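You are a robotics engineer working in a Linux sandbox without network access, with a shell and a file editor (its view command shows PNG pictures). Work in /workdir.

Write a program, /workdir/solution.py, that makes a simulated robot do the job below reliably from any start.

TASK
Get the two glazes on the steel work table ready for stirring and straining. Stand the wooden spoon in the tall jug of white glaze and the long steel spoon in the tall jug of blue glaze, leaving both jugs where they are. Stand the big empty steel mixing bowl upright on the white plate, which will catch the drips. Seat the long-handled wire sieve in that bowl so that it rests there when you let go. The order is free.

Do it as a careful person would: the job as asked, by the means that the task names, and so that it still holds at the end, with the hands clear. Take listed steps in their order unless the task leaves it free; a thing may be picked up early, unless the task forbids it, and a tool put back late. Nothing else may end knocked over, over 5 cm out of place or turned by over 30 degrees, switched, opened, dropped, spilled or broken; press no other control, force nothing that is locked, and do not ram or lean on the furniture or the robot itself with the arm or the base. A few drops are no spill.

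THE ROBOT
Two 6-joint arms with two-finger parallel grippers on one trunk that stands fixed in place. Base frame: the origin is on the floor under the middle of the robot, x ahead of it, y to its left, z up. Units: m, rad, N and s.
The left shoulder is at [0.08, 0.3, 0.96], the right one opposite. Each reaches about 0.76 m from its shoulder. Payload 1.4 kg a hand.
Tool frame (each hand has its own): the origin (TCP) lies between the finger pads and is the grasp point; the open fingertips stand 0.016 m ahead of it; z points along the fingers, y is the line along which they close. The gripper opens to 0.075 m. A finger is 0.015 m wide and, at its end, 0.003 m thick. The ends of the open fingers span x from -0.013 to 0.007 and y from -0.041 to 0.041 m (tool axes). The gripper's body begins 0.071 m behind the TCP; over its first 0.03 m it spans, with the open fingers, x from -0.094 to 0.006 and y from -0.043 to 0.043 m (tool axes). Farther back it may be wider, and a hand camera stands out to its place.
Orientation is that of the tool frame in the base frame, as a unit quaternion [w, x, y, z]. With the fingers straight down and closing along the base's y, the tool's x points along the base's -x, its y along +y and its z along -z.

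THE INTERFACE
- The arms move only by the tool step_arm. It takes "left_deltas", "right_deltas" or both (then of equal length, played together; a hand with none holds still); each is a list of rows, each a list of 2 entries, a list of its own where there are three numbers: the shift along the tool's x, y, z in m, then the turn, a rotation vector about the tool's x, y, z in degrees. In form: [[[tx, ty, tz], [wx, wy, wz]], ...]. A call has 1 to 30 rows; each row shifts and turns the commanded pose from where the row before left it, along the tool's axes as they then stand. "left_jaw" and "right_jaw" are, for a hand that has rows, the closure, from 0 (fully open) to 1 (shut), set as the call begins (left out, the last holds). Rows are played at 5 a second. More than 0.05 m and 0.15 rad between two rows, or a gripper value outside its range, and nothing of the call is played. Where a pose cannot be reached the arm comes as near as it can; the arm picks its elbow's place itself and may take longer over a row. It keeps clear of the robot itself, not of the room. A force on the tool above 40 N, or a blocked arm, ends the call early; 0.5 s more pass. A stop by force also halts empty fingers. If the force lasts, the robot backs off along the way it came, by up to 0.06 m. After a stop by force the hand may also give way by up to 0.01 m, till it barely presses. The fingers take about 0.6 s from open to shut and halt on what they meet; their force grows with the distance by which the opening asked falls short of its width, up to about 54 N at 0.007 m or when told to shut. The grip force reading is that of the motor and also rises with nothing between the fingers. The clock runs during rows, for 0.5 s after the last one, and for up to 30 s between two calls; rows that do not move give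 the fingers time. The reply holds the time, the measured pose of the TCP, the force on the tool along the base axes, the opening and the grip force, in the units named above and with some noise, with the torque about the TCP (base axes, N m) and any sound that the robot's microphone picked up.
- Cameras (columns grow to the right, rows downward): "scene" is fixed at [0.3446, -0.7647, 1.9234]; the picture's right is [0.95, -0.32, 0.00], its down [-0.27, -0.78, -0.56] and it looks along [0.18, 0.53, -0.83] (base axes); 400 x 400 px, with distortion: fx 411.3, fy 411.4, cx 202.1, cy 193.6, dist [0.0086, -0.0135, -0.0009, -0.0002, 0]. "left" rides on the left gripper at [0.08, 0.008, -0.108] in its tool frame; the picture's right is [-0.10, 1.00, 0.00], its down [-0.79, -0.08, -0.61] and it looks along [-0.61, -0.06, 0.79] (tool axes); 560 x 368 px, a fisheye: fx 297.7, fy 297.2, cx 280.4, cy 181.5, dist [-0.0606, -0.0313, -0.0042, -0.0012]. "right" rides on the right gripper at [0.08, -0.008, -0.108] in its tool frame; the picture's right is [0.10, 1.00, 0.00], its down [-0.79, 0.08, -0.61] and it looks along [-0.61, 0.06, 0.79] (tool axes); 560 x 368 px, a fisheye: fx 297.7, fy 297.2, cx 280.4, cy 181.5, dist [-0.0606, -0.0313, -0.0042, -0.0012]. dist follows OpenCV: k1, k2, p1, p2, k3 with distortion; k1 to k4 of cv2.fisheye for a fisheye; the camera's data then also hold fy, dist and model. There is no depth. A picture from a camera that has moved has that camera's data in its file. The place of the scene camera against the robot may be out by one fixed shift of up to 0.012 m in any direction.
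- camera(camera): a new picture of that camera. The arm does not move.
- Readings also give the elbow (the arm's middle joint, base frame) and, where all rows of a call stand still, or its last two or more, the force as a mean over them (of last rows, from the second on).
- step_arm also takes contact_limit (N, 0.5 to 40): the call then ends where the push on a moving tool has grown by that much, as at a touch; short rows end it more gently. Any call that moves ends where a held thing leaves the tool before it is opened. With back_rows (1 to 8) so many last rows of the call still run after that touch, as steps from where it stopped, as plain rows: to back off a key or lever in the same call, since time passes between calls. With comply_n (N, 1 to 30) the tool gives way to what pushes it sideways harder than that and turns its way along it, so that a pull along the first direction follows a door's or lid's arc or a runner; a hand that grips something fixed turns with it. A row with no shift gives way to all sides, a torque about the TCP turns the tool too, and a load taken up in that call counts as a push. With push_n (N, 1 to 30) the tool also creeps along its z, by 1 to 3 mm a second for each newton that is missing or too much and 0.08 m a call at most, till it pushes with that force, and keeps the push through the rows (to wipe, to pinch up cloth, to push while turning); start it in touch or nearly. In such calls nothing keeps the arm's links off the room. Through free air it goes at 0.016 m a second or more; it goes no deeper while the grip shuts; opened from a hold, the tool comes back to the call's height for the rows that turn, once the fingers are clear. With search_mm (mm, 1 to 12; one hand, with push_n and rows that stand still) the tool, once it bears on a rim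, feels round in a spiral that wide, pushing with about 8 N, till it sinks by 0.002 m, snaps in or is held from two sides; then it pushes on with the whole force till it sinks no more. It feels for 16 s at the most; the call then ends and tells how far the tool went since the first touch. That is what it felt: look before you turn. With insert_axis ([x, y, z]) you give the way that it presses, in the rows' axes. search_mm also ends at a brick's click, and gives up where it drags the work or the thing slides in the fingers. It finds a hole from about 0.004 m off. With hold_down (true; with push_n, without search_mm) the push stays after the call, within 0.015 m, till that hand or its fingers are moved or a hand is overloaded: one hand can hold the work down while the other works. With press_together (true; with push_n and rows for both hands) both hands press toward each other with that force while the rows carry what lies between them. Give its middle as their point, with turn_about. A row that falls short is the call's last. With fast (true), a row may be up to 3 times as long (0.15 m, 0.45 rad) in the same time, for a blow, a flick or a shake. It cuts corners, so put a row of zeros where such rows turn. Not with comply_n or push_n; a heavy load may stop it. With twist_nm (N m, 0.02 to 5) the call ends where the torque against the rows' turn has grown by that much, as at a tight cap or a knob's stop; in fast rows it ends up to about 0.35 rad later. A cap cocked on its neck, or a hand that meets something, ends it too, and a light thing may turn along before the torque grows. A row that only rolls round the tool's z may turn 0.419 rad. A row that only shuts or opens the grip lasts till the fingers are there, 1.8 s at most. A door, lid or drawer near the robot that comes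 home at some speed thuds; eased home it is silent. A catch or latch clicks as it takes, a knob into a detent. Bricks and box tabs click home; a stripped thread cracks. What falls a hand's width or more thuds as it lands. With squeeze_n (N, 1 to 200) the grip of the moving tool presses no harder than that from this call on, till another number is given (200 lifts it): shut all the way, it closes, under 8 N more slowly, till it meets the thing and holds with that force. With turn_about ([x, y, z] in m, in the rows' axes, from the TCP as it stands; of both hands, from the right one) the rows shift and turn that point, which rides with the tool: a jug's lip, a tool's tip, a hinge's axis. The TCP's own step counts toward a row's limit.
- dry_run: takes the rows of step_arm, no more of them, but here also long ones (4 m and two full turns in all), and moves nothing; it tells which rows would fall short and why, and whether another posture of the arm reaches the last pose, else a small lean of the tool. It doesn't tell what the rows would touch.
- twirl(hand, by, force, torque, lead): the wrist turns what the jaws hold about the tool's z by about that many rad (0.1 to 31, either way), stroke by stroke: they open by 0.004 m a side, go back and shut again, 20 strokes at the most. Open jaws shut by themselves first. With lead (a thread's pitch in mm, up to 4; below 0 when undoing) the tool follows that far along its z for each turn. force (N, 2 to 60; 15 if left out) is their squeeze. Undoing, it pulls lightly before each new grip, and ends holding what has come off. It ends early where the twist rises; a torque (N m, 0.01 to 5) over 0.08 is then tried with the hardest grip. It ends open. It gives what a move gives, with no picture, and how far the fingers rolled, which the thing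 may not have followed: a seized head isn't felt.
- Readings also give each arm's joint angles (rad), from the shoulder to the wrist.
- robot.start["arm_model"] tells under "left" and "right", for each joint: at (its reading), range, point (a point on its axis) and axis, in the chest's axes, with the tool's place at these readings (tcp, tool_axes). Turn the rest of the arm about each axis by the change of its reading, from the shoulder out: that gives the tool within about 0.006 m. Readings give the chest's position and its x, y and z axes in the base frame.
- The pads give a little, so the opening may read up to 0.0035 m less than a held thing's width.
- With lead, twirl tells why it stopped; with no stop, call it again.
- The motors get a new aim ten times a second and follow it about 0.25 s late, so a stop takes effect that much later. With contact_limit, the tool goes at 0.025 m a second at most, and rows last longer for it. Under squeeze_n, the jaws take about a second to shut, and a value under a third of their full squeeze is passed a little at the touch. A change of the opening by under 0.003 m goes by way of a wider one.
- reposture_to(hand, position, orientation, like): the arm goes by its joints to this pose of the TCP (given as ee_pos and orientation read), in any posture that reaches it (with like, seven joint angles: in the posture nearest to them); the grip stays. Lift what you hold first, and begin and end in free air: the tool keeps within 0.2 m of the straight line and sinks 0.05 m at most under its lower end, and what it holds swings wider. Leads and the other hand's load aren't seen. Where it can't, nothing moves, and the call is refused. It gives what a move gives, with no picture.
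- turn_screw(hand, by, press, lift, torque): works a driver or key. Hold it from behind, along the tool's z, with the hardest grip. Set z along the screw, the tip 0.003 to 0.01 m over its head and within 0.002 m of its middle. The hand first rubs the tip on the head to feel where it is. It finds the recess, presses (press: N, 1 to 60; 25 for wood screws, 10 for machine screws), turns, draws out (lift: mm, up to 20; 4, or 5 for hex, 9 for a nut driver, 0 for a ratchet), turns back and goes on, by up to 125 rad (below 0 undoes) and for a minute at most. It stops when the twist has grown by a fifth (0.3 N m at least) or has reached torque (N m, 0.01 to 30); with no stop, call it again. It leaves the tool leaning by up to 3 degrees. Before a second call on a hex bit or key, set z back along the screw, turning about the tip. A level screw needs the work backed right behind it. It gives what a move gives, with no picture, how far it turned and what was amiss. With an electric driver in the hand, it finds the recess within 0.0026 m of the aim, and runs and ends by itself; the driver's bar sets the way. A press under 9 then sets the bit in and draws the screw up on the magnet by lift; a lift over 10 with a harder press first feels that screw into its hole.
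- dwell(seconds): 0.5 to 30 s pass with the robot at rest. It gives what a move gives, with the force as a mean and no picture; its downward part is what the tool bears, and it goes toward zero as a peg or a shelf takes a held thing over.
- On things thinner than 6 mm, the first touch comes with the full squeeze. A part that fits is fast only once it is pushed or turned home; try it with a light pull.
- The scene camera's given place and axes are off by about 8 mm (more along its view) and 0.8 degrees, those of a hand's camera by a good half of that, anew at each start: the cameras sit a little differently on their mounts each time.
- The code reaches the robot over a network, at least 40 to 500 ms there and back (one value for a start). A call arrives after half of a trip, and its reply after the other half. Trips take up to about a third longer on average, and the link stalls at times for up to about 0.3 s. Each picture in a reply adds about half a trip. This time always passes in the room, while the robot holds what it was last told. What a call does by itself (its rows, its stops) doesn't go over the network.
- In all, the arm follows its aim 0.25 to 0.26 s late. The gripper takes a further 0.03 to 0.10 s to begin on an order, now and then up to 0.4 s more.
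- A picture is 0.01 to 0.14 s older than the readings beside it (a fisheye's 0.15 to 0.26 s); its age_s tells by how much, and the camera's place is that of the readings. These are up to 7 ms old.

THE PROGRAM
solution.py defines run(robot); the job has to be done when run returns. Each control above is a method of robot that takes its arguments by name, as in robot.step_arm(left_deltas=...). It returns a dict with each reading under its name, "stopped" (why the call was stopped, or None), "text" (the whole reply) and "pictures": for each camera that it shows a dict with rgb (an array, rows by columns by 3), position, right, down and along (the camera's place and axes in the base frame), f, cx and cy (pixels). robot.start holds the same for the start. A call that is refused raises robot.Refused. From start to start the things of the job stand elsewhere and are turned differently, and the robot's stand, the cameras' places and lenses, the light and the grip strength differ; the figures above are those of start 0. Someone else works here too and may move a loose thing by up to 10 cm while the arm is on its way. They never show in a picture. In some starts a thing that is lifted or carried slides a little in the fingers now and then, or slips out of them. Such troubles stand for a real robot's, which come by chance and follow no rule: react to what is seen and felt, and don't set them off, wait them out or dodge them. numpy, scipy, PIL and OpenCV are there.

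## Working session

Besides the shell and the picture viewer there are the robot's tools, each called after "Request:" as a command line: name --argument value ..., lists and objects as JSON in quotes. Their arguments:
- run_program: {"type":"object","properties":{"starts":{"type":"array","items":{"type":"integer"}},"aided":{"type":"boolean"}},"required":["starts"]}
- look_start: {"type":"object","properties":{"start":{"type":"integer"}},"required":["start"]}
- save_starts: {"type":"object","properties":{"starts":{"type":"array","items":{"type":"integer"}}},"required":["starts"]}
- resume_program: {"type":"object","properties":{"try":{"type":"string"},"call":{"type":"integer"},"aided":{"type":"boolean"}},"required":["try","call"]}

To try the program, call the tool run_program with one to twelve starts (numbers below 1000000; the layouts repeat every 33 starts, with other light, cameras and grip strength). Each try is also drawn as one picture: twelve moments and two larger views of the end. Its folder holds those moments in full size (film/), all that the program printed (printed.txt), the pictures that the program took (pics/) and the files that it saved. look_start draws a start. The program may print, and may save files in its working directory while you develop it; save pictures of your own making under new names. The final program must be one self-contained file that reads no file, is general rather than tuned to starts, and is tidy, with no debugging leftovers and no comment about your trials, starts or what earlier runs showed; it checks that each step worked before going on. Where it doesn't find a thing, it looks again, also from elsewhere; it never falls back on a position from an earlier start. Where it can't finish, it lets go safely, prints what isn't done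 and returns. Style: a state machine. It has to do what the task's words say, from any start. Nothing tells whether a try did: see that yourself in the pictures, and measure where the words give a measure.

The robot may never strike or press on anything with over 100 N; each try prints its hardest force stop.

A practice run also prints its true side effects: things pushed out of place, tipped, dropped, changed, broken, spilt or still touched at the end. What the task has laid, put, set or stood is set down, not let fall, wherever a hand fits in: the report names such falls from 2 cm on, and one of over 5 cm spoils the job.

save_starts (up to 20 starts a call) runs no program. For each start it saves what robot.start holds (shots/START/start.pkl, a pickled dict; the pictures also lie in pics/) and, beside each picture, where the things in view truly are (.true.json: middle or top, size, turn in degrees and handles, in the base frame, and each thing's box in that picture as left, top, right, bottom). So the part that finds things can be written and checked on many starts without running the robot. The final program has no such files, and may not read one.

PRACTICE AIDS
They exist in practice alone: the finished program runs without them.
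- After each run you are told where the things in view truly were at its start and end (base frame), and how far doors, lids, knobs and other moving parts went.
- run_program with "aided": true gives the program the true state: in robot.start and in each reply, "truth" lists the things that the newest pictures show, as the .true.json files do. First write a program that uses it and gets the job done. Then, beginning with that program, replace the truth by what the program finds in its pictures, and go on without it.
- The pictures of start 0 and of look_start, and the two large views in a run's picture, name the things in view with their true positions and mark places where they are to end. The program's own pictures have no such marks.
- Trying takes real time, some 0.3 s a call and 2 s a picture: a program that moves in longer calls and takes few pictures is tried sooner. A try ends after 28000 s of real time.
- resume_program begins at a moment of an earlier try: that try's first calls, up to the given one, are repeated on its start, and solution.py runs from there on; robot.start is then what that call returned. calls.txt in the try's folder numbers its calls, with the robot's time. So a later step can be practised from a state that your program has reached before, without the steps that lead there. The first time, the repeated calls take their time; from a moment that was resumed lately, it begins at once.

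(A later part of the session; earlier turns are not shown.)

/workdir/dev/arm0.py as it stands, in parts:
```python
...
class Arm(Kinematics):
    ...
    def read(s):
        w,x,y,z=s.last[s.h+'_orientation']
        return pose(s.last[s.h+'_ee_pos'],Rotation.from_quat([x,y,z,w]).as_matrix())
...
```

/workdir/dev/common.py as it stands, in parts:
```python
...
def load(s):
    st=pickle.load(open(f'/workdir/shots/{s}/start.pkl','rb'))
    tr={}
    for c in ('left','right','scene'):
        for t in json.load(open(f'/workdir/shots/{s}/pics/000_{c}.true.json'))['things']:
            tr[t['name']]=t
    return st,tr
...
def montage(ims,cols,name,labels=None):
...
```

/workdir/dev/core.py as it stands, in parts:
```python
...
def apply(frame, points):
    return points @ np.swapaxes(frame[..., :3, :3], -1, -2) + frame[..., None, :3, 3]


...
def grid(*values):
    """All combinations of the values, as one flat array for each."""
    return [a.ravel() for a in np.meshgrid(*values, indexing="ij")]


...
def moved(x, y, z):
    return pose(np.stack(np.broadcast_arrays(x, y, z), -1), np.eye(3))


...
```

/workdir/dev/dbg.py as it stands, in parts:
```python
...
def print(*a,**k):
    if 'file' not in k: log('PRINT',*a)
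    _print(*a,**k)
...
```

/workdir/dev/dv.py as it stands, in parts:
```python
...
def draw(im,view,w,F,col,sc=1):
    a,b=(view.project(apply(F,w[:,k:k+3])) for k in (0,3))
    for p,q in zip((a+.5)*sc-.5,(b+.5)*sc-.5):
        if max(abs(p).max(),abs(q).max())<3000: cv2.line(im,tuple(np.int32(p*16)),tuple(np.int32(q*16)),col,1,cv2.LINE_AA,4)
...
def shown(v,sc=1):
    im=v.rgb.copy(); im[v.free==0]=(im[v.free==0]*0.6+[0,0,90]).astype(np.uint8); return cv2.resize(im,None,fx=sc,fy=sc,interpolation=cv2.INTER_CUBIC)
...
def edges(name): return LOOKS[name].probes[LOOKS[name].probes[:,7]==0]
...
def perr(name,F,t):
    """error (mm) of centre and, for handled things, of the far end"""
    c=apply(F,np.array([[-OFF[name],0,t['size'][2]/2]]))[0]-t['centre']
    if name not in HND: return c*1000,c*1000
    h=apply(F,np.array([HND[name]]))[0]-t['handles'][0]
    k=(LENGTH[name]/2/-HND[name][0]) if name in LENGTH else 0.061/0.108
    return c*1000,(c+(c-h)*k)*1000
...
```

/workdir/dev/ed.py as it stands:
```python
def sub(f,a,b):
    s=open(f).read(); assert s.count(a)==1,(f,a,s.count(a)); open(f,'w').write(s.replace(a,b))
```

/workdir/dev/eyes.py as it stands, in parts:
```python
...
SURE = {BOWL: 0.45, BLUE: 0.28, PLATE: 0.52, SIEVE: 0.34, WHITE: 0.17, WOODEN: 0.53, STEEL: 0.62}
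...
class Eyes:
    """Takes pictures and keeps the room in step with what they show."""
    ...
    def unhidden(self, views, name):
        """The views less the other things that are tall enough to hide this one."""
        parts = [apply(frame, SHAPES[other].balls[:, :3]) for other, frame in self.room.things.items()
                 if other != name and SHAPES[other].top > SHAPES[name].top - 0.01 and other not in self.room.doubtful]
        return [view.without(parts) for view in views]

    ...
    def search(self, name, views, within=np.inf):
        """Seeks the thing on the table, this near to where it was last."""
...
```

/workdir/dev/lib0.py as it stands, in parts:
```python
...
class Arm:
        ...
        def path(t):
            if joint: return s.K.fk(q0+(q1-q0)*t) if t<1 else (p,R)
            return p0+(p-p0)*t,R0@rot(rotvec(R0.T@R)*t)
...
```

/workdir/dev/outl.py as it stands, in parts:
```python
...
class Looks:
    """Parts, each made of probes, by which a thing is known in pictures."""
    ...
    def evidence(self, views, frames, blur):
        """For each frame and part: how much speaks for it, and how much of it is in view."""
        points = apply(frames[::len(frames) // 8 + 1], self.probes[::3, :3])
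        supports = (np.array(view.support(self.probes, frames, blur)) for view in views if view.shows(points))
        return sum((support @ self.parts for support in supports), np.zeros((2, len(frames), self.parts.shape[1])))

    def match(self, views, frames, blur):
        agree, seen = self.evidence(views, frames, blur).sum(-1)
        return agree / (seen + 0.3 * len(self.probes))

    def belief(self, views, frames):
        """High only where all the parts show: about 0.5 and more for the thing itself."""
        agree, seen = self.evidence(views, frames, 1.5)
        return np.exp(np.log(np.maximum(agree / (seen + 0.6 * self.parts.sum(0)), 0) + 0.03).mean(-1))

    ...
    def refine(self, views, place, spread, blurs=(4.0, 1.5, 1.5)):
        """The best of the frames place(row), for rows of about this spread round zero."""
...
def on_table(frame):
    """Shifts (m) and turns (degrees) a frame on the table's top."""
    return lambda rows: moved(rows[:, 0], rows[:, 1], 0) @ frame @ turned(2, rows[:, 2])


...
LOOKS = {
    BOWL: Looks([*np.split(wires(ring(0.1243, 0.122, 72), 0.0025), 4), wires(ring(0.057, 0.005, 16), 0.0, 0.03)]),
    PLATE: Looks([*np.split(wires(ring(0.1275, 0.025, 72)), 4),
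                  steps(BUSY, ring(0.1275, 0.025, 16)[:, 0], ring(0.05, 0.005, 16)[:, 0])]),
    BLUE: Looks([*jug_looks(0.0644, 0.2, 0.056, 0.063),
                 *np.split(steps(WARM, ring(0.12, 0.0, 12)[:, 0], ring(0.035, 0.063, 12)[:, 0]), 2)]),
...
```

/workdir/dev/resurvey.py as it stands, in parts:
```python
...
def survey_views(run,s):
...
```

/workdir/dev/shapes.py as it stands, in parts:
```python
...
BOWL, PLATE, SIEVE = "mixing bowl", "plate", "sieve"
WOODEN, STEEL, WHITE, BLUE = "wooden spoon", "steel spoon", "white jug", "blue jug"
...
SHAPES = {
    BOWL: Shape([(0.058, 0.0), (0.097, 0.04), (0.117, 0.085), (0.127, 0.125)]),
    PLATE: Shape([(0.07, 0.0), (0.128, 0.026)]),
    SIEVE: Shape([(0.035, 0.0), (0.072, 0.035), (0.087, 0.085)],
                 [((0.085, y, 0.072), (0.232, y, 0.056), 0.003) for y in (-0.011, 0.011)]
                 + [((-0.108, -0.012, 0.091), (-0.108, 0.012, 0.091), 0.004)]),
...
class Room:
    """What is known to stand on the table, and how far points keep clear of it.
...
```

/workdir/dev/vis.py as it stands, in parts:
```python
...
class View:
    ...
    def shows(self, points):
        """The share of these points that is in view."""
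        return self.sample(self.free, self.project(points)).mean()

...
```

View /tmp/w1.png

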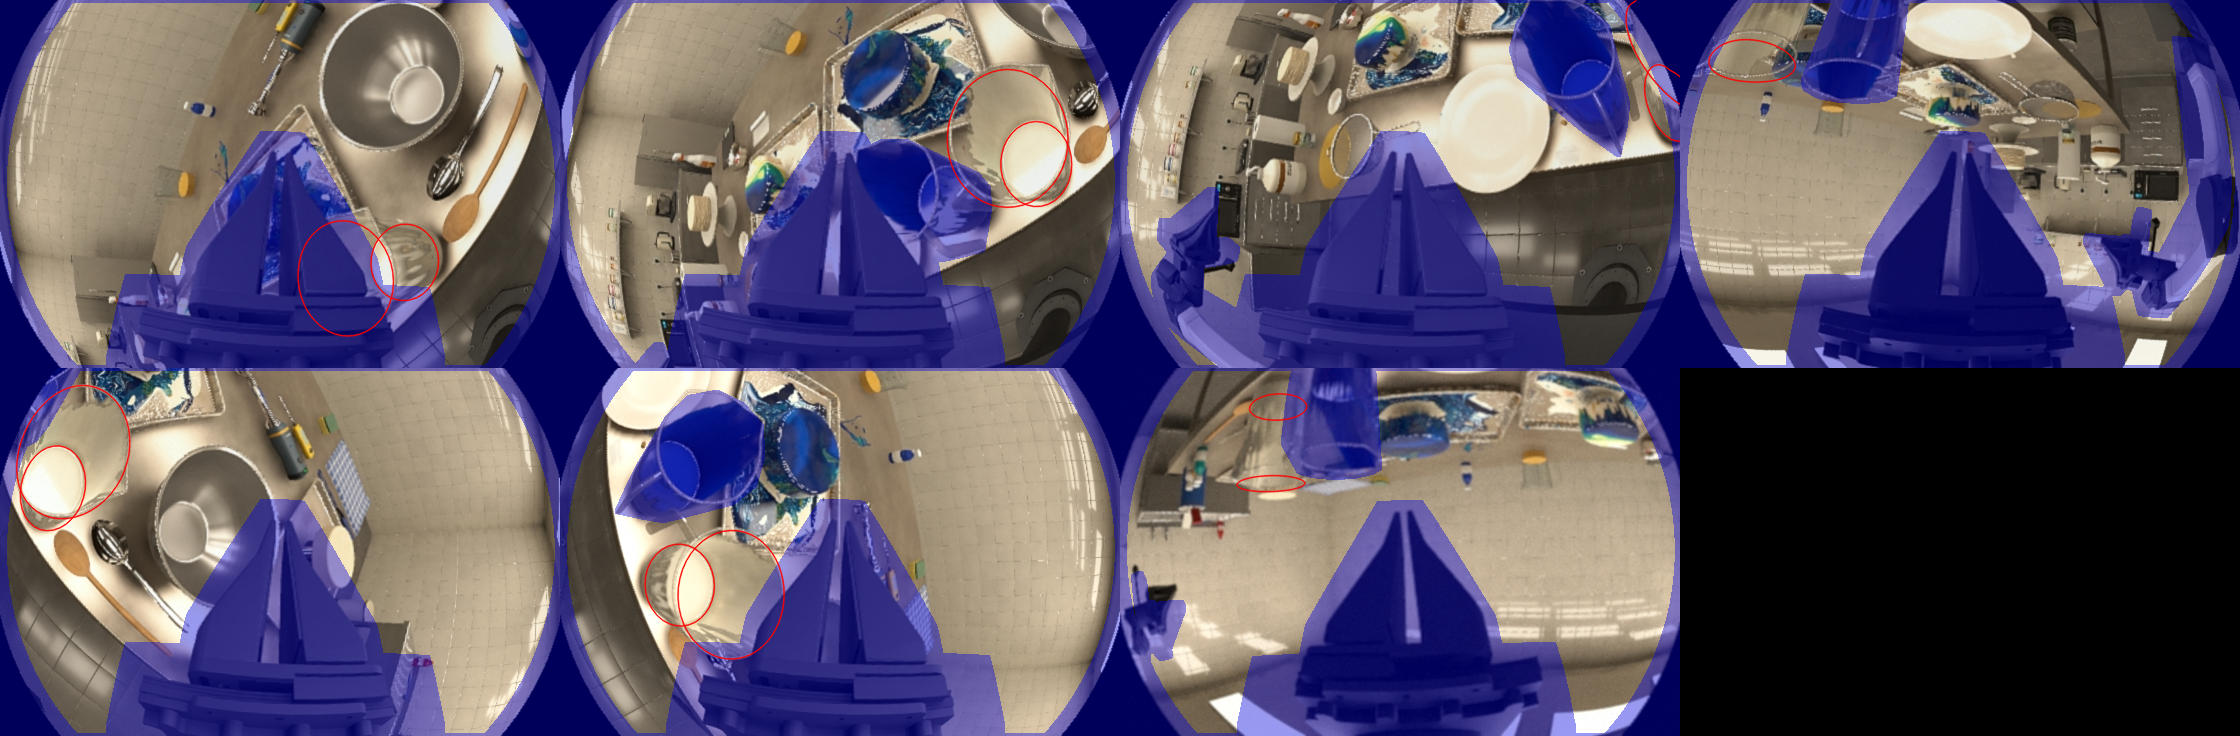

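```bash
cd /workdir/dev; export OMP_NUM_THREADS=1; sed -n 105,135p core.py; grep -n "def resting" -A14 shapes.py
cat > w2.py <<'E'
from resurvey import *
st,tr,A,views=survey_views('038_start1011',1011)
e=Eyes(None,A,Room())
for n in (BOWL,BLUE,PLATE,SIEVE): e.search(n,views)
vs=e.unhidden(views,WHITE); L=LOOKS[WHITE]
np.set_printoptions(precision=3,linewidth=250)
F0=moved(0.488,-0.212,0.9)
for bl in ((4.0,),(4.0,1.5),(4.0,1.5,1.5),(1.5,1.5),(2.5,1.5,1.5)):
    F=L.refine(vs,on_table(F0),(0.006,0.006,3),bl); print(bl,F[:3,3],L.belief(vs,F[None]),L.match(vs,F[None],1.5))
print(L.belief(vs,F0[None]),L.match(vs,F0[None],1.5))
np.set_printoptions(precision=2,linewidth=250)
xs=np.arange(-0.03,0.031,0.004)
for b in (4.0,2.5,1.5):
    x,y=grid(xs,xs); print(b); print((100*L.match(vs,moved(x,y,0)@F0,b)).reshape(len(xs),-1).round().astype(int))
E
python3 w2.py
```

```text
    count = int(np.linalg.norm(np.subtract(b, a)) / gap) + 2
    return np.linspace(np.append(a, radius), np.append(b, radius), count)


def signed_corner(a, b):
    return np.hypot(np.maximum(a, 0), np.maximum(b, 0)) + np.minimum(np.maximum(a, b), 0)


def maximise(score, start, spread, rounds=8, count=120):
    """Cross-entropy search; score takes many parameter rows at once."""
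    random = np.random.default_rng(0)
    mean, cover = np.array(start, float), np.diag(np.square(spread))
    for _ in range(rounds):
        rows = np.vstack([mean, random.multivariate_normal(mean, cover, count)])
        best = rows[np.argsort(-score(rows))[:count // 6]]
        cover = 0.75 * (best - mean).T @ (best - mean) / len(best) + 0.15 * cover
        mean = best.mean(0)
    return mean
96:    def resting(self, name, frame):
97-        """The frame, raised if this is the bowl and it stands on the plate."""
98-        on_plate = name == BOWL and PLATE in self.things and np.linalg.norm((frame - self.things[PLATE])[:2, 3]) < 0.1
99-        return shifted(frame, 0.005 * on_plate * UP)
100-
101-    def settled(self, name):
102-        """Whether this thing was last seen where the task wants it."""
103-        if name in self.doubtful or name not in self.things or TARGET[name] not in self.things:
104-            return False
105-        frame, target = self.things[name], self.things[TARGET[name]]
106-        point, within = {BOWL: (0.0, 0.025), SIEVE: (0.06 * UP, 0.05)}.get(name, ((0.05, 0, 0), 0.065))
107-        off = apply(frame, np.zeros((1, 3)) + point)[0] - target[:3, 3]
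108-        upright = frame[2, 0] < -0.7 if name in LENGTH else frame[2, 2] > (0.99 if name == BOWL else 0.8)
109-        return upright and np.linalg.norm(off[:2]) < within
110-
(4.0,) [ 0.488 -0.213  0.9  ] [0.418] [0.424]
(4.0, 1.5) [ 0.489 -0.213  0.9  ] [0.419] [0.425]
(4.0, 1.5, 1.5) [ 0.489 -0.213  0.9  ] [0.419] [0.426]
(1.5, 1.5) [ 0.489 -0.213  0.9  ] [0.418] [0.425]
(2.5, 1.5, 1.5) [ 0.489 -0.213  0.9  ] [0.419] [0.426]
[0.409] [0.416]
4.0
[[ 2  2  4  5  7  9 10 11 11 12 12 11  9  8  7  5]
 [ 4  4  6  7 10 12 13 14 15 15 14 12 11  9  8  7]
 [ 6  7  8 10 12 15 17 18 18 18 16 14 12 11 10  9]
 [ 9  9 11 12 15 18 20 22 22 21 18 16 14 12 11 11]
 [10 11 12 14 17 20 23 25 25 23 20 17 15 13 12 11]
 [11 12 14 16 19 22 25 27 27 25 21 18 15 13 12 11]
 [10 12 14 17 20 24 27 29 29 27 23 19 16 14 12 10]
 [ 8 11 14 18 22 26 29 31 31 28 23 19 16 13 12 10]
 [ 7 10 13 17 22 27 31 32 30 27 22 18 15 13 11  9]
 [ 6  9 13 17 21 26 28 29 27 24 20 16 14 12 10  8]
 [ 6  9 12 16 19 22 24 23 22 19 17 14 13 12 10  7]
 [ 6  9 12 15 17 18 18 17 17 15 14 13 12 11  9  7]
 [ 6  8 11 13 14 15 14 13 13 12 12 11 11 10  8  6]
 [ 6  8 10 12 12 13 12 11 11 10 10 10 10  9  7  6]
 [ 6  8 10 11 12 12 11 10  9  9  8  9  8  8  6  5]
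 [ 6  8 10 11 11 11 10  9  8  8  7  7  7  7  6  5]]
2.5
[[ 1  1  2  5  8  9 10 11 11 11 11 10  9  8  7  5]
 [ 4  4  5  7 10 13 15 15 15 14 14 12 10  9  8  7]
 [ 6  7  8 10 13 16 19 20 19 18 16 14 12 11 10  9]
 [ 9 10 11 13 15 19 22 24 23 22 19 16 14 13 12 11]
 [11 12 14 16 17 21 25 26 26 24 20 16 14 13 12 12]
 [12 13 14 17 19 22 25 28 28 25 21 17 15 14 12 11]
 [11 13 15 17 20 23 27 31 31 28 23 18 16 14 12 11]
 [ 9 11 13 17 22 27 32 36 35 30 23 18 15 14 12 10]
 [ 7  9 12 17 23 30 35 37 35 28 22 18 15 13 11  9]
 [ 5  8 12 17 23 29 32 32 30 25 20 16 14 13 11  8]
 [ 6  8 12 16 20 24 25 24 22 19 16 14 13 13 11  7]
 [ 6  9 12 15 17 18 17 17 15 14 13 13 12 12 10  7]
 [ 5  9 12 13 14 14 13 12 12 11 12 12 12 11  9  6]
 [ 6  9 11 12 12 12 11 11 11 10 10 10 11 10  8  6]
 [ 6  8 10 11 12 12 12 11 10  8  8  9  9  8  7  5]
 [ 7  8  9 11 11 11 11 10  8  7  7  8  8  7  5  4]]
1.5
[[ 1  0  1  4  8  8 10 10 10 10 10 10  8  7  7  5]
 [ 5  4  5  7 11 15 16 15 14 14 14 11 10  9  7  7]
 [ 7  7  8 11 13 17 20 20 20 18 16 13 12 11  9  8]
 [10 11 11 13 15 20 24 26 23 21 19 15 13 13 12 11]
 [12 12 15 17 18 21 25 27 27 23 19 15 13 13 12 12]
 [14 13 16 19 20 23 24 28 28 25 20 16 15 14 11 10]
 [12 14 16 18 20 23 26 30 32 29 22 18 16 14 12 10]
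 [10 11 14 17 21 27 34 39 39 31 22 17 14 13 12 10]
 [ 8  9 12 16 23 32 38 42 38 29 22 18 15 13 11  9]
 [ 5  7 13 17 24 31 34 33 31 25 19 17 14 13 11  7]
 [ 7  8 12 16 21 25 25 24 22 19 15 13 13 14 12  7]
 [ 5 10 14 17 18 19 17 17 14 14 14 14 13 13 11  7]
 [ 4  9 12 14 16 14 12 12 10 11 13 13 13 12 10  6]
 [ 6  9 11 12 13 12 12 12 13 11 10 11 11 10  8  6]
 [ 6  8  9 11 12 12 13 13 11  8  7 10 10  9  6  5]
 [ 6  9  9 11 12 12 12 11  8  8  8  9  9  8  5  4]]
```

```bash
cd /workdir/dev; export OMP_NUM_THREADS=1; cat > w2.py <<'E'
from resurvey import *
st,tr,A,views=survey_views('038_start1011',1011)
e=Eyes(None,A,Room())
for n in (BOWL,BLUE,PLATE,SIEVE): e.search(n,views)
np.set_printoptions(precision=3,linewidth=250)
print({n:SHAPES[n].wall[-1] for n in (BOWL,BLUE,WHITE,PLATE,SIEVE)}, {n:f[:3,3] for n,f in e.room.things.items()})
lp=Looks.likely_places
def f(s,*a):
    r=lp(s,*a); print([tuple(p[:2,3].round(3).tolist()) for p in r]); return r
Looks.likely_places=f
print(e.search(WHITE,views), e.room.things[WHITE][:3,3])
E
python3 w2.py; sed -n 1,112p shapes.py
```

```text
{'mixing bowl': array([0.127, 0.125]), 'blue jug': array([0.065, 0.203]), 'white jug': array([0.068, 0.203]), 'plate': array([0.128, 0.026]), 'sieve': array([0.087, 0.085])} {'mixing bowl': array([ 0.652, -0.443,  0.9  ]), 'blue jug': array([ 0.511, -0.059,  0.9  ]), 'plate': array([0.514, 0.161, 0.9  ]), 'sieve': array([0.54 , 0.537, 0.9  ])}
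[(0.46, 0.66), (0.488, -0.212), (0.472, 0.356), (0.464, 0.412), (0.52, -0.852), (0.648, 0.264), (0.392, 0.828), (0.2, 0.012)]
True [0.471 0.354 0.9  ]


# The things and the room


class Shape:
    """A round wall (radius, height pairs) and rods (end, end, radius), standing at the origin."""

    def __init__(self, wall=(), rods=()):
        self.wall, self.rods = np.reshape(wall, (-1, 2)), rods
        rings = [np.insert(ring(r, z, int(r / 0.006) + 1)[:, 0], 3, 0.0, 1) for r, z in wall]
        self.balls = np.vstack(rings + [balls_along(*rod) for rod in rods])
        self.radius = (np.linalg.norm(self.balls[:, :2], axis=1) + self.balls[:, 3]).max()
        self.top = (self.balls[:, 2] + self.balls[:, 3]).max()

    def distance(self, points, hollow):
        out = np.ones(len(points))
        if len(self.wall):
            beside = np.hypot(points[:, 0], points[:, 1]) - np.interp(points[:, 2], *self.wall.T[::-1])
            out = signed_corner(abs(beside) if hollow else beside, points[:, 2] - self.wall[-1, 1])
        for a, b, radius in self.rods:
            way, offset = np.subtract(b, a), points - a
            along = np.clip(offset @ way / (way @ way), 0, 1)
            out = np.minimum(out, np.linalg.norm(offset - along[:, None] * way, axis=1) - radius)
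        return out


def spoon_shape(length, width):
    end = length / 2
    head = [((end - 0.06, y, 0.01), (end - 0.025, y, 0.01), 0.01) for y in (0.01 - width / 2, width / 2 - 0.01)]
    return Shape(rods=[((0.006 - end, 0, 0.008), (end - 0.006, 0, 0.008), 0.006)] + head)


def jug_shape(radius):
    handle = [((-0.096, 0, 0.05), (-0.096, 0, 0.178), 0.01), ((-0.096, 0, 0.178), (-0.07, 0, 0.183), 0.008)]
    return Shape([(radius - 0.01, 0.0), (radius, 0.203)], handle + [((0.066, 0, 0.18), (0.076, 0, 0.198), 0.005)])


BOWL, PLATE, SIEVE = "mixing bowl", "plate", "sieve"
WOODEN, STEEL, WHITE, BLUE = "wooden spoon", "steel spoon", "white jug", "blue jug"
TARGET = {BOWL: PLATE, WOODEN: WHITE, STEEL: BLUE, SIEVE: BOWL}
LENGTH = {WOODEN: 0.299, STEEL: 0.268}
SHAPES = {
    BOWL: Shape([(0.058, 0.0), (0.097, 0.04), (0.117, 0.085), (0.127, 0.125)]),
    PLATE: Shape([(0.07, 0.0), (0.128, 0.026)]),
    SIEVE: Shape([(0.035, 0.0), (0.072, 0.035), (0.087, 0.085)],
                 [((0.085, y, 0.072), (0.232, y, 0.056), 0.003) for y in (-0.011, 0.011)]
                 + [((-0.108, -0.012, 0.091), (-0.108, 0.012, 0.091), 0.004)]),
    WOODEN: spoon_shape(LENGTH[WOODEN], 0.048),
    STEEL: spoon_shape(LENGTH[STEEL], 0.057),
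    WHITE: jug_shape(0.068),
    BLUE: jug_shape(0.065),
}
SIEVE_RIM = moved(0, 0, 0.079) @ turned(1, 5.7)
SEAT = moved(0.045, 0, 0.017) @ turned(1, -23.0)
BOTTLE = Shape([(0.021, 0.0), (0.021, 0.085), (0.014, 0.1), (0.014, 0.116)])


def hand_balls(opening):
    """Balls (x, y, z, radius) that make up the hand, in the tool frame."""
    finger = []
    for z in (0.014, 0.0, -0.015, -0.03, -0.045, -0.06):
        radius = 0.002 + 0.13 * (0.014 - z)
        y, back = opening / 2 + radius, -0.013 - 0.93 * (0.016 - z)
        finger.append(balls_along((0.007 - radius, y, z), (back + radius, y, z), radius, 0.025))
    finger = np.vstack(finger)
    corners = box_corners((-0.089, 0.001), (-0.038, 0.038), (-0.076,))[[0, 1, 3, 2, 0]]
    body = [balls_along(a, b, 0.005, 0.025)[1:] for a, b in chain(corners)]
    rear = np.insert(box_corners((-0.069, -0.019), (-0.02, 0.02), (-0.096,)), 3, 0.025, 1)
    wrist = balls_along((-0.044, 0, -0.13), (-0.044, 0, -0.19), 0.036, 0.04)
    camera = [*balls_along((0.02, 0, -0.12), (0.06, 0, -0.12), 0.008, 0.025), (0.088, 0, -0.12, 0.023)]
    return np.vstack([finger, finger * [1, -1, 1, 1], *body, rear, wrist, camera])


HAND_BODY = hand_balls(OPEN)[hand_balls(OPEN)[:, 2] < -0.07]


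class Room:
    """What is known to stand on the table, and how far points keep clear of it.

    Behind the jugs the table counts as cluttered up to the height CLUTTER, save where a known thing has stood.
    """

    CLUTTER = 0.15

    def __init__(self):
        self.things, self.doubtful, self.bottles, self.cleared = {}, set(), [], []

    def place(self, name, frame):
        self.things[name] = frame
        self.doubtful.discard(name)
        known = any(other == name and np.linalg.norm(at - frame[:2, 3]) < 0.03 for other, at in self.cleared)
        if frame[2, 2] > 0.99 and not known:
            self.cleared.append((name, frame[:2, 3]))

    def resting(self, name, frame):
        """The frame, raised if this is the bowl and it stands on the plate."""
        on_plate = name == BOWL and PLATE in self.things and np.linalg.norm((frame - self.things[PLATE])[:2, 3]) < 0.1
        return shifted(frame, 0.005 * on_plate * UP)

    def settled(self, name):
        """Whether this thing was last seen where the task wants it."""
        if name in self.doubtful or name not in self.things or TARGET[name] not in self.things:
            return False
        frame, target = self.things[name], self.things[TARGET[name]]
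        point, within = {BOWL: (0.0, 0.025), SIEVE: (0.06 * UP, 0.05)}.get(name, ((0.05, 0, 0), 0.065))
        off = apply(frame, np.zeros((1, 3)) + point)[0] - target[:3, 3]
        upright = frame[2, 0] < -0.7 if name in LENGTH else frame[2, 2] > (0.99 if name == BOWL else 0.8)
        return upright and np.linalg.norm(off[:2]) < within

    def front(self):
        """How near to the robot the table surely reaches."""
```

```bash
cd /workdir/dev; python3 - <<'E'
from ed import sub
sub('outl.py','frames[::len(frames) // 8 + 1]','frames[::len(frames) // 16 + 1]')
E
ls ../runs | awk -F_ '$1>=26 {print $0}' | tr '\n' ' '; echo; ls ../runs | awk -F'_start' '$1>=26 {print $2}' | sort -n | uniq | while read s; do [ -d ../shots/$s ] || echo -n "$s "; done
```

```text
026_start137 026_start141 026_start202 026_start211 026_start66 026_start88 027_start200 027_start204 027_start211 027_start215 027_start218 027_start223 027_start225 027_start228 028_start211 028_start218 028_start66 029_start200 029_start204 029_start211 029_start215 029_start223 029_start225 029_start228 030_start300 030_start301 030_start302 030_start303 030_start304 030_start305 030_start306 030_start307 030_start308 030_start309 030_start310 030_start311 032_start312 032_start313 032_start319 032_start321 032_start324 032_start326 033_start326 034_start200 034_start204 034_start223 034_start228 035_start200 035_start223 035_start228 036_start200 036_start204 036_start211 036_start223 037_start200 037_start204 037_start211 037_start223 038_start1000 038_start1001 038_start1002 038_start1003 038_start1004 038_start1005 038_start1006 038_start1007 038_start1008 038_start1009 038_start1010 038_start1011 039_start1011 
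66 137 141 200 202 204 211 215 218 223 225 228 300 301 302 303 304 305 306 307 308 309 310 311 312 313 319 321 324 326 1000 1001 1002 1003 1004 1005 1006 1007 1008 1009 1010 
```

Request:
save_starts --starts '[66,137,141,200,202,204,211,215,218,223,225,228,300,301,302,303,304,305,306,307]'

```text
shots/66: start.pkl, pics/000_scene.true.json, pics/000_right.true.json, pics/000_left.true.json
shots/137: start.pkl, pics/000_scene.true.json, pics/000_right.true.json, pics/000_left.true.json
shots/141: start.pkl, pics/000_scene.true.json, pics/000_right.true.json, pics/000_left.true.json
shots/200: start.pkl, pics/000_scene.true.json, pics/000_right.true.json, pics/000_left.true.json
shots/202: start.pkl, pics/000_scene.true.json, pics/000_right.true.json, pics/000_left.true.json
shots/204: start.pkl, pics/000_scene.true.json, pics/000_right.true.json, pics/000_left.true.json
shots/211: start.pkl, pics/000_scene.true.json, pics/000_right.true.json, pics/000_left.true.json
shots/215: start.pkl, pics/000_scene.true.json, pics/000_right.true.json, pics/000_left.true.json
shots/218: start.pkl, pics/000_scene.true.json, pics/000_right.true.json, pics/000_left.true.json
shots/223: start.pkl, pics/000_scene.true.json, pics/000_right.true.json, pics/000_left.true.json
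shots/225: start.pkl, pics/000_scene.true.json, pics/000_right.true.json, pics/000_left.true.json
shots/228: start.pkl, pics/000_scene.true.json, pics/000_right.true.json, pics/000_left.true.json
shots/300: start.pkl, pics/000_scene.true.json, pics/000_right.true.json, pics/000_left.true.json
shots/301: start.pkl, pics/000_scene.true.json, pics/000_right.true.json, pics/000_left.true.json
shots/302: start.pkl, pics/000_scene.true.json, pics/000_right.true.json, pics/000_left.true.json
shots/303: start.pkl, pics/000_scene.true.json, pics/000_right.true.json, pics/000_left.true.json
shots/304: start.pkl, pics/000_scene.true.json, pics/000_right.true.json, pics/000_left.true.json
shots/305: start.pkl, pics/000_scene.true.json, pics/000_right.true.json, pics/000_left.true.json
shots/306: start.pkl, pics/000_scene.true.json, pics/000_right.true.json, pics/000_left.true.json
shots/307: start.pkl, pics/000_scene.true.json, pics/000_right.true.json, pics/000_left.true.json
```

Request:
save_starts --starts '[308,309,310,311,312,313,319,321,324,326,1000,1001,1002,1003,1004,1005,1006,1007,1008,1009]'

```text
shots/308: start.pkl, pics/000_scene.true.json, pics/000_right.true.json, pics/000_left.true.json
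shots/309: start.pkl, pics/000_scene.true.json, pics/000_right.true.json, pics/000_left.true.json
shots/310: start.pkl, pics/000_scene.true.json, pics/000_right.true.json, pics/000_left.true.json
shots/311: start.pkl, pics/000_scene.true.json, pics/000_right.true.json, pics/000_left.true.json
shots/312: start.pkl, pics/000_scene.true.json, pics/000_right.true.json, pics/000_left.true.json
shots/313: start.pkl, pics/000_scene.true.json, pics/000_right.true.json, pics/000_left.true.json
shots/319: start.pkl, pics/000_scene.true.json, pics/000_right.true.json, pics/000_left.true.json
shots/321: start.pkl, pics/000_scene.true.json, pics/000_right.true.json, pics/000_left.true.json
shots/324: start.pkl, pics/000_scene.true.json, pics/000_right.true.json, pics/000_left.true.json
shots/326: start.pkl, pics/000_scene.true.json, pics/000_right.true.json, pics/000_left.true.json
shots/1000: start.pkl, pics/000_scene.true.json, pics/000_right.true.json, pics/000_left.true.json
shots/1001: start.pkl, pics/000_scene.true.json, pics/000_right.true.json, pics/000_left.true.json
shots/1002: start.pkl, pics/000_scene.true.json, pics/000_right.true.json, pics/000_left.true.json
shots/1003: start.pkl, pics/000_scene.true.json, pics/000_right.true.json, pics/000_left.true.json
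shots/1004: start.pkl, pics/000_scene.true.json, pics/000_right.true.json, pics/000_left.true.json
shots/1005: start.pkl, pics/000_scene.true.json, pics/000_right.true.json, pics/000_left.true.json
shots/1006: start.pkl, pics/000_scene.true.json, pics/000_right.true.json, pics/000_left.true.json
shots/1007: start.pkl, pics/000_scene.true.json, pics/000_right.true.json, pics/000_left.true.json
shots/1008: start.pkl, pics/000_scene.true.json, pics/000_right.true.json, pics/000_left.true.json
shots/1009: start.pkl, pics/000_scene.true.json, pics/000_right.true.json, pics/000_left.true.json
```

Request:
save_starts --starts '[1010]'

```text
shots/1010: start.pkl, pics/000_scene.true.json, pics/000_right.true.json, pics/000_left.true.json
```

```bash
cd /workdir/dev; export OMP_NUM_THREADS=1; cat > w3.py <<'E'
from resurvey import *
import sys,re
runs=sorted(os.path.basename(r) for r in glob.glob('/workdir/runs/0[23]*') if int(os.path.basename(r)[:3])>=26)
seen=set(); todo=[]
for r in runs[::-1]:
    s=int(r.split('start')[1])
    first=open(f'/workdir/runs/{r}/calls.txt').read().split('\n')[:60]
    if (s not in seen or r=='038_start1011') and len(glob.glob(f'/workdir/runs/{r}/pics/0[0-4]*_left.png'))>=11: seen.add(s); todo.append((r,s))
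def truth(s):
    tr={}
    for k in range(s%33,2000,33):
        if os.path.exists(f'/workdir/shots/{k}/start.pkl'): tr.update(load(k)[1])
    tr.update(load(s)[1])
    return {NAMES[n][0]:t for n,t in tr.items() if n in NAMES}
for r,s in todo[int(sys.argv[1])::2]:
    st,_,A,views=survey_views(r,s); T=truth(s)
    e=Eyes(None,A,Room()); out=[]; got={}
    bf=Looks.best_fit
    def b(self,views,frames,vary,spread,favour=1.0):
        fr=np.array([self.refine(views,vary(f),spread) for f in frames]); be=self.belief(views,fr); got['x']=(fr,be); return fr[be.argmax()],be.max()
    Looks.best_fit=b
    for n in SURE:
        ok=e.search(n,views); fr,be=got['x']
        if n not in T: out.append(f'{n[:5]} ?{be.max():.2f}'); continue
        d=np.array([max(np.linalg.norm(x[:2]) for x in perr(n,f,T[n])) for f in fr]); lim=35 if n in(WHITE,BLUE) else 25
        true=d<lim
        out.append('%s %.2f/%.2f r%s%s'%(n[:5],be[true].max(initial=0),be[d>60].max(initial=0),np.flatnonzero(true)[0] if true.any() else '-','' if ok and true[be.argmax()] else ' <<<<'))
    Looks.best_fit=bf
    print(r,' | '.join(out),flush=True)
E
(python3 w3.py 0 > /tmp/w3a.txt 2>&1 &) ; timeout 570 python3 w3.py 1 > /tmp/w3b.txt 2>&1; cat /tmp/w3a.txt /tmp/w3b.txt
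```

```text
(no output)
```

```bash
cd /workdir/runs/038_start1011; ls pics/*.png | head -52 | tr '\n' ' '
```

```text
pics/000_left.png pics/000_right.png pics/000_scene.png pics/007_right.png pics/009_right.png pics/011_right.png pics/014_right.png pics/016_right.png pics/019_right.png pics/022_right.png pics/024_right.png pics/027_right.png pics/029_right.png pics/031_right.png pics/034_right.png pics/039_left.png pics/041_left.png pics/043_left.png pics/046_left.png pics/049_left.png pics/051_left.png pics/054_left.png pics/056_left.png pics/058_left.png pics/061_left.png pics/064_scene.png pics/069_right.png pics/070_scene.png pics/073_right.png pics/074_scene.png pics/083_scene.png pics/084_left.png pics/097_left.png pics/099_left.png pics/102_left.png pics/104_left.png pics/106_left.png pics/108_left.png pics/111_scene.png pics/112_right.png pics/113_left.png pics/116_right.png pics/118_scene.png pics/121_right.png pics/122_scene.png pics/133_scene.png pics/134_left.png pics/135_right.png pics/146_left.png pics/148_left.png pics/150_left.png pics/152_left.png 
```

```bash
cd /workdir/dev; export OMP_NUM_THREADS=1; sed -i 's/0\[0-4\]\*_left/0[0-6]*_left/' w3.py; (python3 w3.py 0 > /tmp/w3a.txt 2>&1 &) ; timeout 575 python3 w3.py 1 > /tmp/w3b.txt 2>&1; cat /tmp/w3a.txt /tmp/w3b.txt
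```

```text
039_start1011 mixin 0.69/0.22 r0 | blue  0.51/0.25 r0 | plate 0.78/0.35 r0 | sieve 0.62/0.35 r0 | white 0.47/0.20 r0 | woode 0.77/0.45 r0 | steel 0.95/0.43 r0
038_start1010 mixin 0.70/0.25 r0 | blue  0.53/0.23 r0 | plate 0.85/0.37 r0 | sieve 0.73/0.35 r0 | white 0.50/0.16 r0 | woode 0.78/0.45 r0 | steel 0.93/0.47 r0
038_start1008 mixin 0.50/0.22 r0 | blue  0.42/0.33 r2 | plate 0.60/0.37 r0 | sieve 0.46/0.32 r0 | white 0.37/0.20 r7 | woode 0.71/0.40 r0 | steel 0.80/0.49 r0
038_start1006 mixin 0.73/0.22 r0 | blue  0.52/0.21 r0 | plate 0.87/0.33 r0 | sieve 0.69/0.36 r0 | white 0.51/0.24 r0 | woode 0.81/0.46 r0 | steel 0.94/0.42 r0
038_start1004 mixin 0.56/0.24 r0 | blue  0.39/0.30 r0 | plate 0.81/0.46 r0 | sieve 0.52/0.37 r0 | white 0.35/0.14 r0 | woode 0.74/0.45 r0 | steel 0.92/0.57 r0
038_start1002 mixin 0.67/0.21 r0 | blue  0.53/0.27 r0 | plate 0.84/0.37 r0 | sieve 0.63/0.33 r0 | white 0.45/0.14 r1 | woode 0.81/0.48 r0 | steel 0.95/0.54 r0
038_start1000 mixin 0.63/0.23 r0 | blue  0.45/0.26 r0 | plate 0.77/0.45 r0 | sieve 0.62/0.39 r0 | white 0.38/0.15 r1 | woode 0.75/0.49 r0 | steel 0.91/0.35 r0
037_start211 mixin 0.61/0.25 r0 | blue  0.36/0.19 r1 | plate 0.79/0.34 r0 | sieve 0.56/0.30 r0 | white 0.47/0.16 r0 | woode 0.78/0.47 r0 | steel 0.95/0.51 r0
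037_start200 mixin 0.67/0.22 r0 | blue  0.49/0.22 r0 | plate 0.85/0.37 r0 | sieve 0.81/0.41 r0 | white 0.45/0.23 r0 | woode 0.77/0.45 r0 | steel 0.97/0.52 r0
032_start326 mixin 0.70/0.21 r0 | blue  0.52/0.23 r0 | plate 0.92/0.41 r0 | sieve 0.64/0.38 r0 | white 0.44/0.13 r1 | woode 0.77/0.42 r0 | steel 0.95/0.57 r0
032_start321 mixin 0.64/0.24 r0 | blue  0.47/0.17 r0 | plate 0.98/0.39 r0 | sieve 0.69/0.51 r0 | white 0.41/0.16 r0 | woode 0.74/0.45 r0 | steel 0.85/0.56 r0
038_start1011 mixin 0.66/0.21 r0 | blue  0.47/0.19 r0 | plate 0.72/0.35 r0 | sieve 0.59/0.33 r0 | white 0.42/0.18 r1 | woode 0.74/0.45 r0 | steel 0.93/0.43 r0
038_start1009 mixin 0.61/0.22 r0 | blue  0.53/0.21 r0 | plate 0.85/0.33 r0 | sieve 0.67/0.36 r0 | white 0.44/0.15 r1 | woode 0.76/0.38 r0 | steel 0.89/0.50 r0
038_start1007 mixin 0.72/0.24 r0 | blue  0.55/0.26 r0 | plate 0.90/0.42 r0 | sieve 0.67/0.30 r0 | white 0.51/0.13 r0 | woode 0.77/0.47 r0 | steel 0.99/0.49 r0
038_start1005 mixin 0.69/0.22 r0 | blue  0.53/0.25 r0 | plate 0.89/0.42 r0 | sieve 0.62/0.48 r1 | white 0.47/0.17 r0 | woode 0.75/0.42 r0 | steel 0.86/0.40 r0
038_start1003 mixin 0.50/0.22 r0 | blue  0.30/0.31 r1 <<<< | plate 0.59/0.30 r0 | sieve 0.39/0.31 r0 | white 0.38/0.27 r1 | woode 0.77/0.47 r0 | steel 0.89/0.52 r0
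038_start1001 mixin 0.53/0.26 r0 | blue  0.45/0.19 r0 | plate 0.77/0.36 r0 | sieve 0.67/0.36 r0 | white 0.35/0.24 r0 | woode 0.70/0.42 r0 | steel 0.91/0.45 r0
037_start223 mixin 0.74/0.22 r0 | blue  0.43/0.19 r0 | plate 0.88/0.44 r0 | sieve 0.57/0.45 r0 | white 0.52/0.23 r0 | woode 0.81/0.48 r0 | steel 0.95/0.44 r0
037_start204 mixin 0.67/0.21 r0 | blue  0.48/0.27 r0 | plate 0.79/0.45 r0 | sieve 0.58/0.44 r0 | white 0.48/0.18 r1 | woode 0.76/0.47 r0 | steel 0.88/0.49 r0
035_start228 mixin 0.47/0.21 r0 | blue  0.43/0.17 r0 | plate 0.68/0.42 r0 | sieve 0.46/0.37 r0 | white 0.38/0.22 r1 | woode 0.69/0.45 r0 | steel 0.90/0.45 r0
032_start324 mixin 0.63/0.22 r0 | blue  0.53/0.21 r0 | plate 0.82/0.41 r0 | sieve 0.51/0.37 r0 | white 0.47/0.14 r0 | woode 0.71/0.37 r0 | steel 0.78/0.61 r0
032_start319 mixin 0.60/0.24 r0 | blue  0.44/0.22 r0 | plate 0.81/0.39 r0 | sieve 0.62/0.44 r0 | white 0.37/0.23 r0 | woode 0.69/0.36 r0 | steel 0.89/0.40 r0
032_start312 mixin 0.73/0.22 r0 | blue  0.55/0.23 r0 | plate 0.92/0.43 r0 | sieve 0.67/0.50 r0 | white 0.51/0.17 r0 | woode 0.79/0.46 r0 | steel 0.97/0.50 r0
```

```bash
cd /workdir/dev; export OMP_NUM_THREADS=1; sleep 5; tail -n +12 /tmp/w3a.txt; cat > w4.py <<'E'
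from resurvey import *
import sys
run=sys.argv[1]; s=int(run.split('start')[1])
st,tr,A,views=survey_views(run,s)
print([np.degrees(a.turn_error).round(1) for a in A])
e=Eyes(None,A,Room()); got={}
def b(self,views,frames,vary,spread,favour=1.0):
    fr=np.array([self.refine(views,vary(f),spread) for f in frames]); be=self.belief(views,fr); got['x']=(fr,be); return fr[be.argmax()],be.max()
Looks.best_fit=b
e.search(BOWL,views); e.search(BLUE,views)
fr,be=got['x']; vs=e.unhidden(views,BLUE); L=LOOKS[BLUE]
np.set_printoptions(precision=3,linewidth=250)
print({n:t['centre'] for n,t in tr.items() if n in NAMES})
for f,x in zip(fr,be):
    a,n=L.evidence(vs,f[None],1.5)[:,0]; print(f[:2,3],round(x,2),(a/(n+1e-3)).round(2),n.round())
ims=[]; o=np.argsort(-be)[:2]
for v in vs:
    if any(v.shows(apply(fr[i],L.probes[:,:3]))>0.3 for i in o):
        im=shown(v)
        for i,c in zip(o,((255,0,0),(0,255,0))): draw(im,v,edges(BLUE),fr[i],c)
        ims.append(im)
montage(ims[:12],4,'/tmp/w1.png')
E
python3 w4.py 038_start1003
```

```text
032_start313 mixin 0.70/0.22 r0 | blue  0.46/0.22 r0 | plate 0.94/0.34 r0 | sieve 0.74/0.38 r0 | white 0.43/0.24 r0 | woode 0.74/0.43 r0 | steel 0.89/0.51 r0
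[array([0.6, 0.6, 2.1, 3. ]), array([ 0.2, -5. , -1.4, -1.2])]
{'wooden spoon': [0.46, -0.38, 0.908], 'white glaze jug': [0.482, -0.151, 1.002], 'serving spoon': [0.52, -0.4, 0.911], 'blue glaze jug': [0.492, -0.018, 1.0], 'steel mixing bowl': [0.65, -0.4, 0.962], 'sieve': [0.483, 0.527, 0.946], 'white plate': [0.515, 0.21, 0.913]}
[0.432 0.572] 0.19 [0.47 0.26 0.07 0.15 0.18 0.14] [116. 135. 101.  92.  35.  32.]
[ 0.511 -0.026] 0.3 [0.43 0.18 0.18 0.18 0.58 0.47] [142. 128. 121. 102.  39.  34.]
[ 0.491 -0.16 ] 0.17 [ 0.26  0.24  0.35  0.27 -0.03  0.13] [119. 124.  96.  81.  32.  29.]
[0.421 0.752] 0.06 [ 0.42  0.11 -0.    0.03 -0.23 -0.14] [81. 98. 81. 88. 31. 27.]
[ 0.321 -0.016] 0.09 [ 0.27  0.17  0.04  0.18 -0.04 -0.07] [112. 116.  63.  67.  22.  20.]
[0.463 0.712] 0.07 [ 0.23  0.34 -0.05  0.02 -0.15 -0.04] [ 88. 100.  89.  92.  34.  26.]
[0.435 0.075] 0.06 [ 0.12  0.28 -0.05  0.01 -0.08 -0.09] [150. 142. 105. 100.  37.  31.]
[ 0.523 -0.806] 0.31 [0.28 0.19 0.26 0.15 0.86 0.57] [71. 90. 78. 71. 29. 31.]
```

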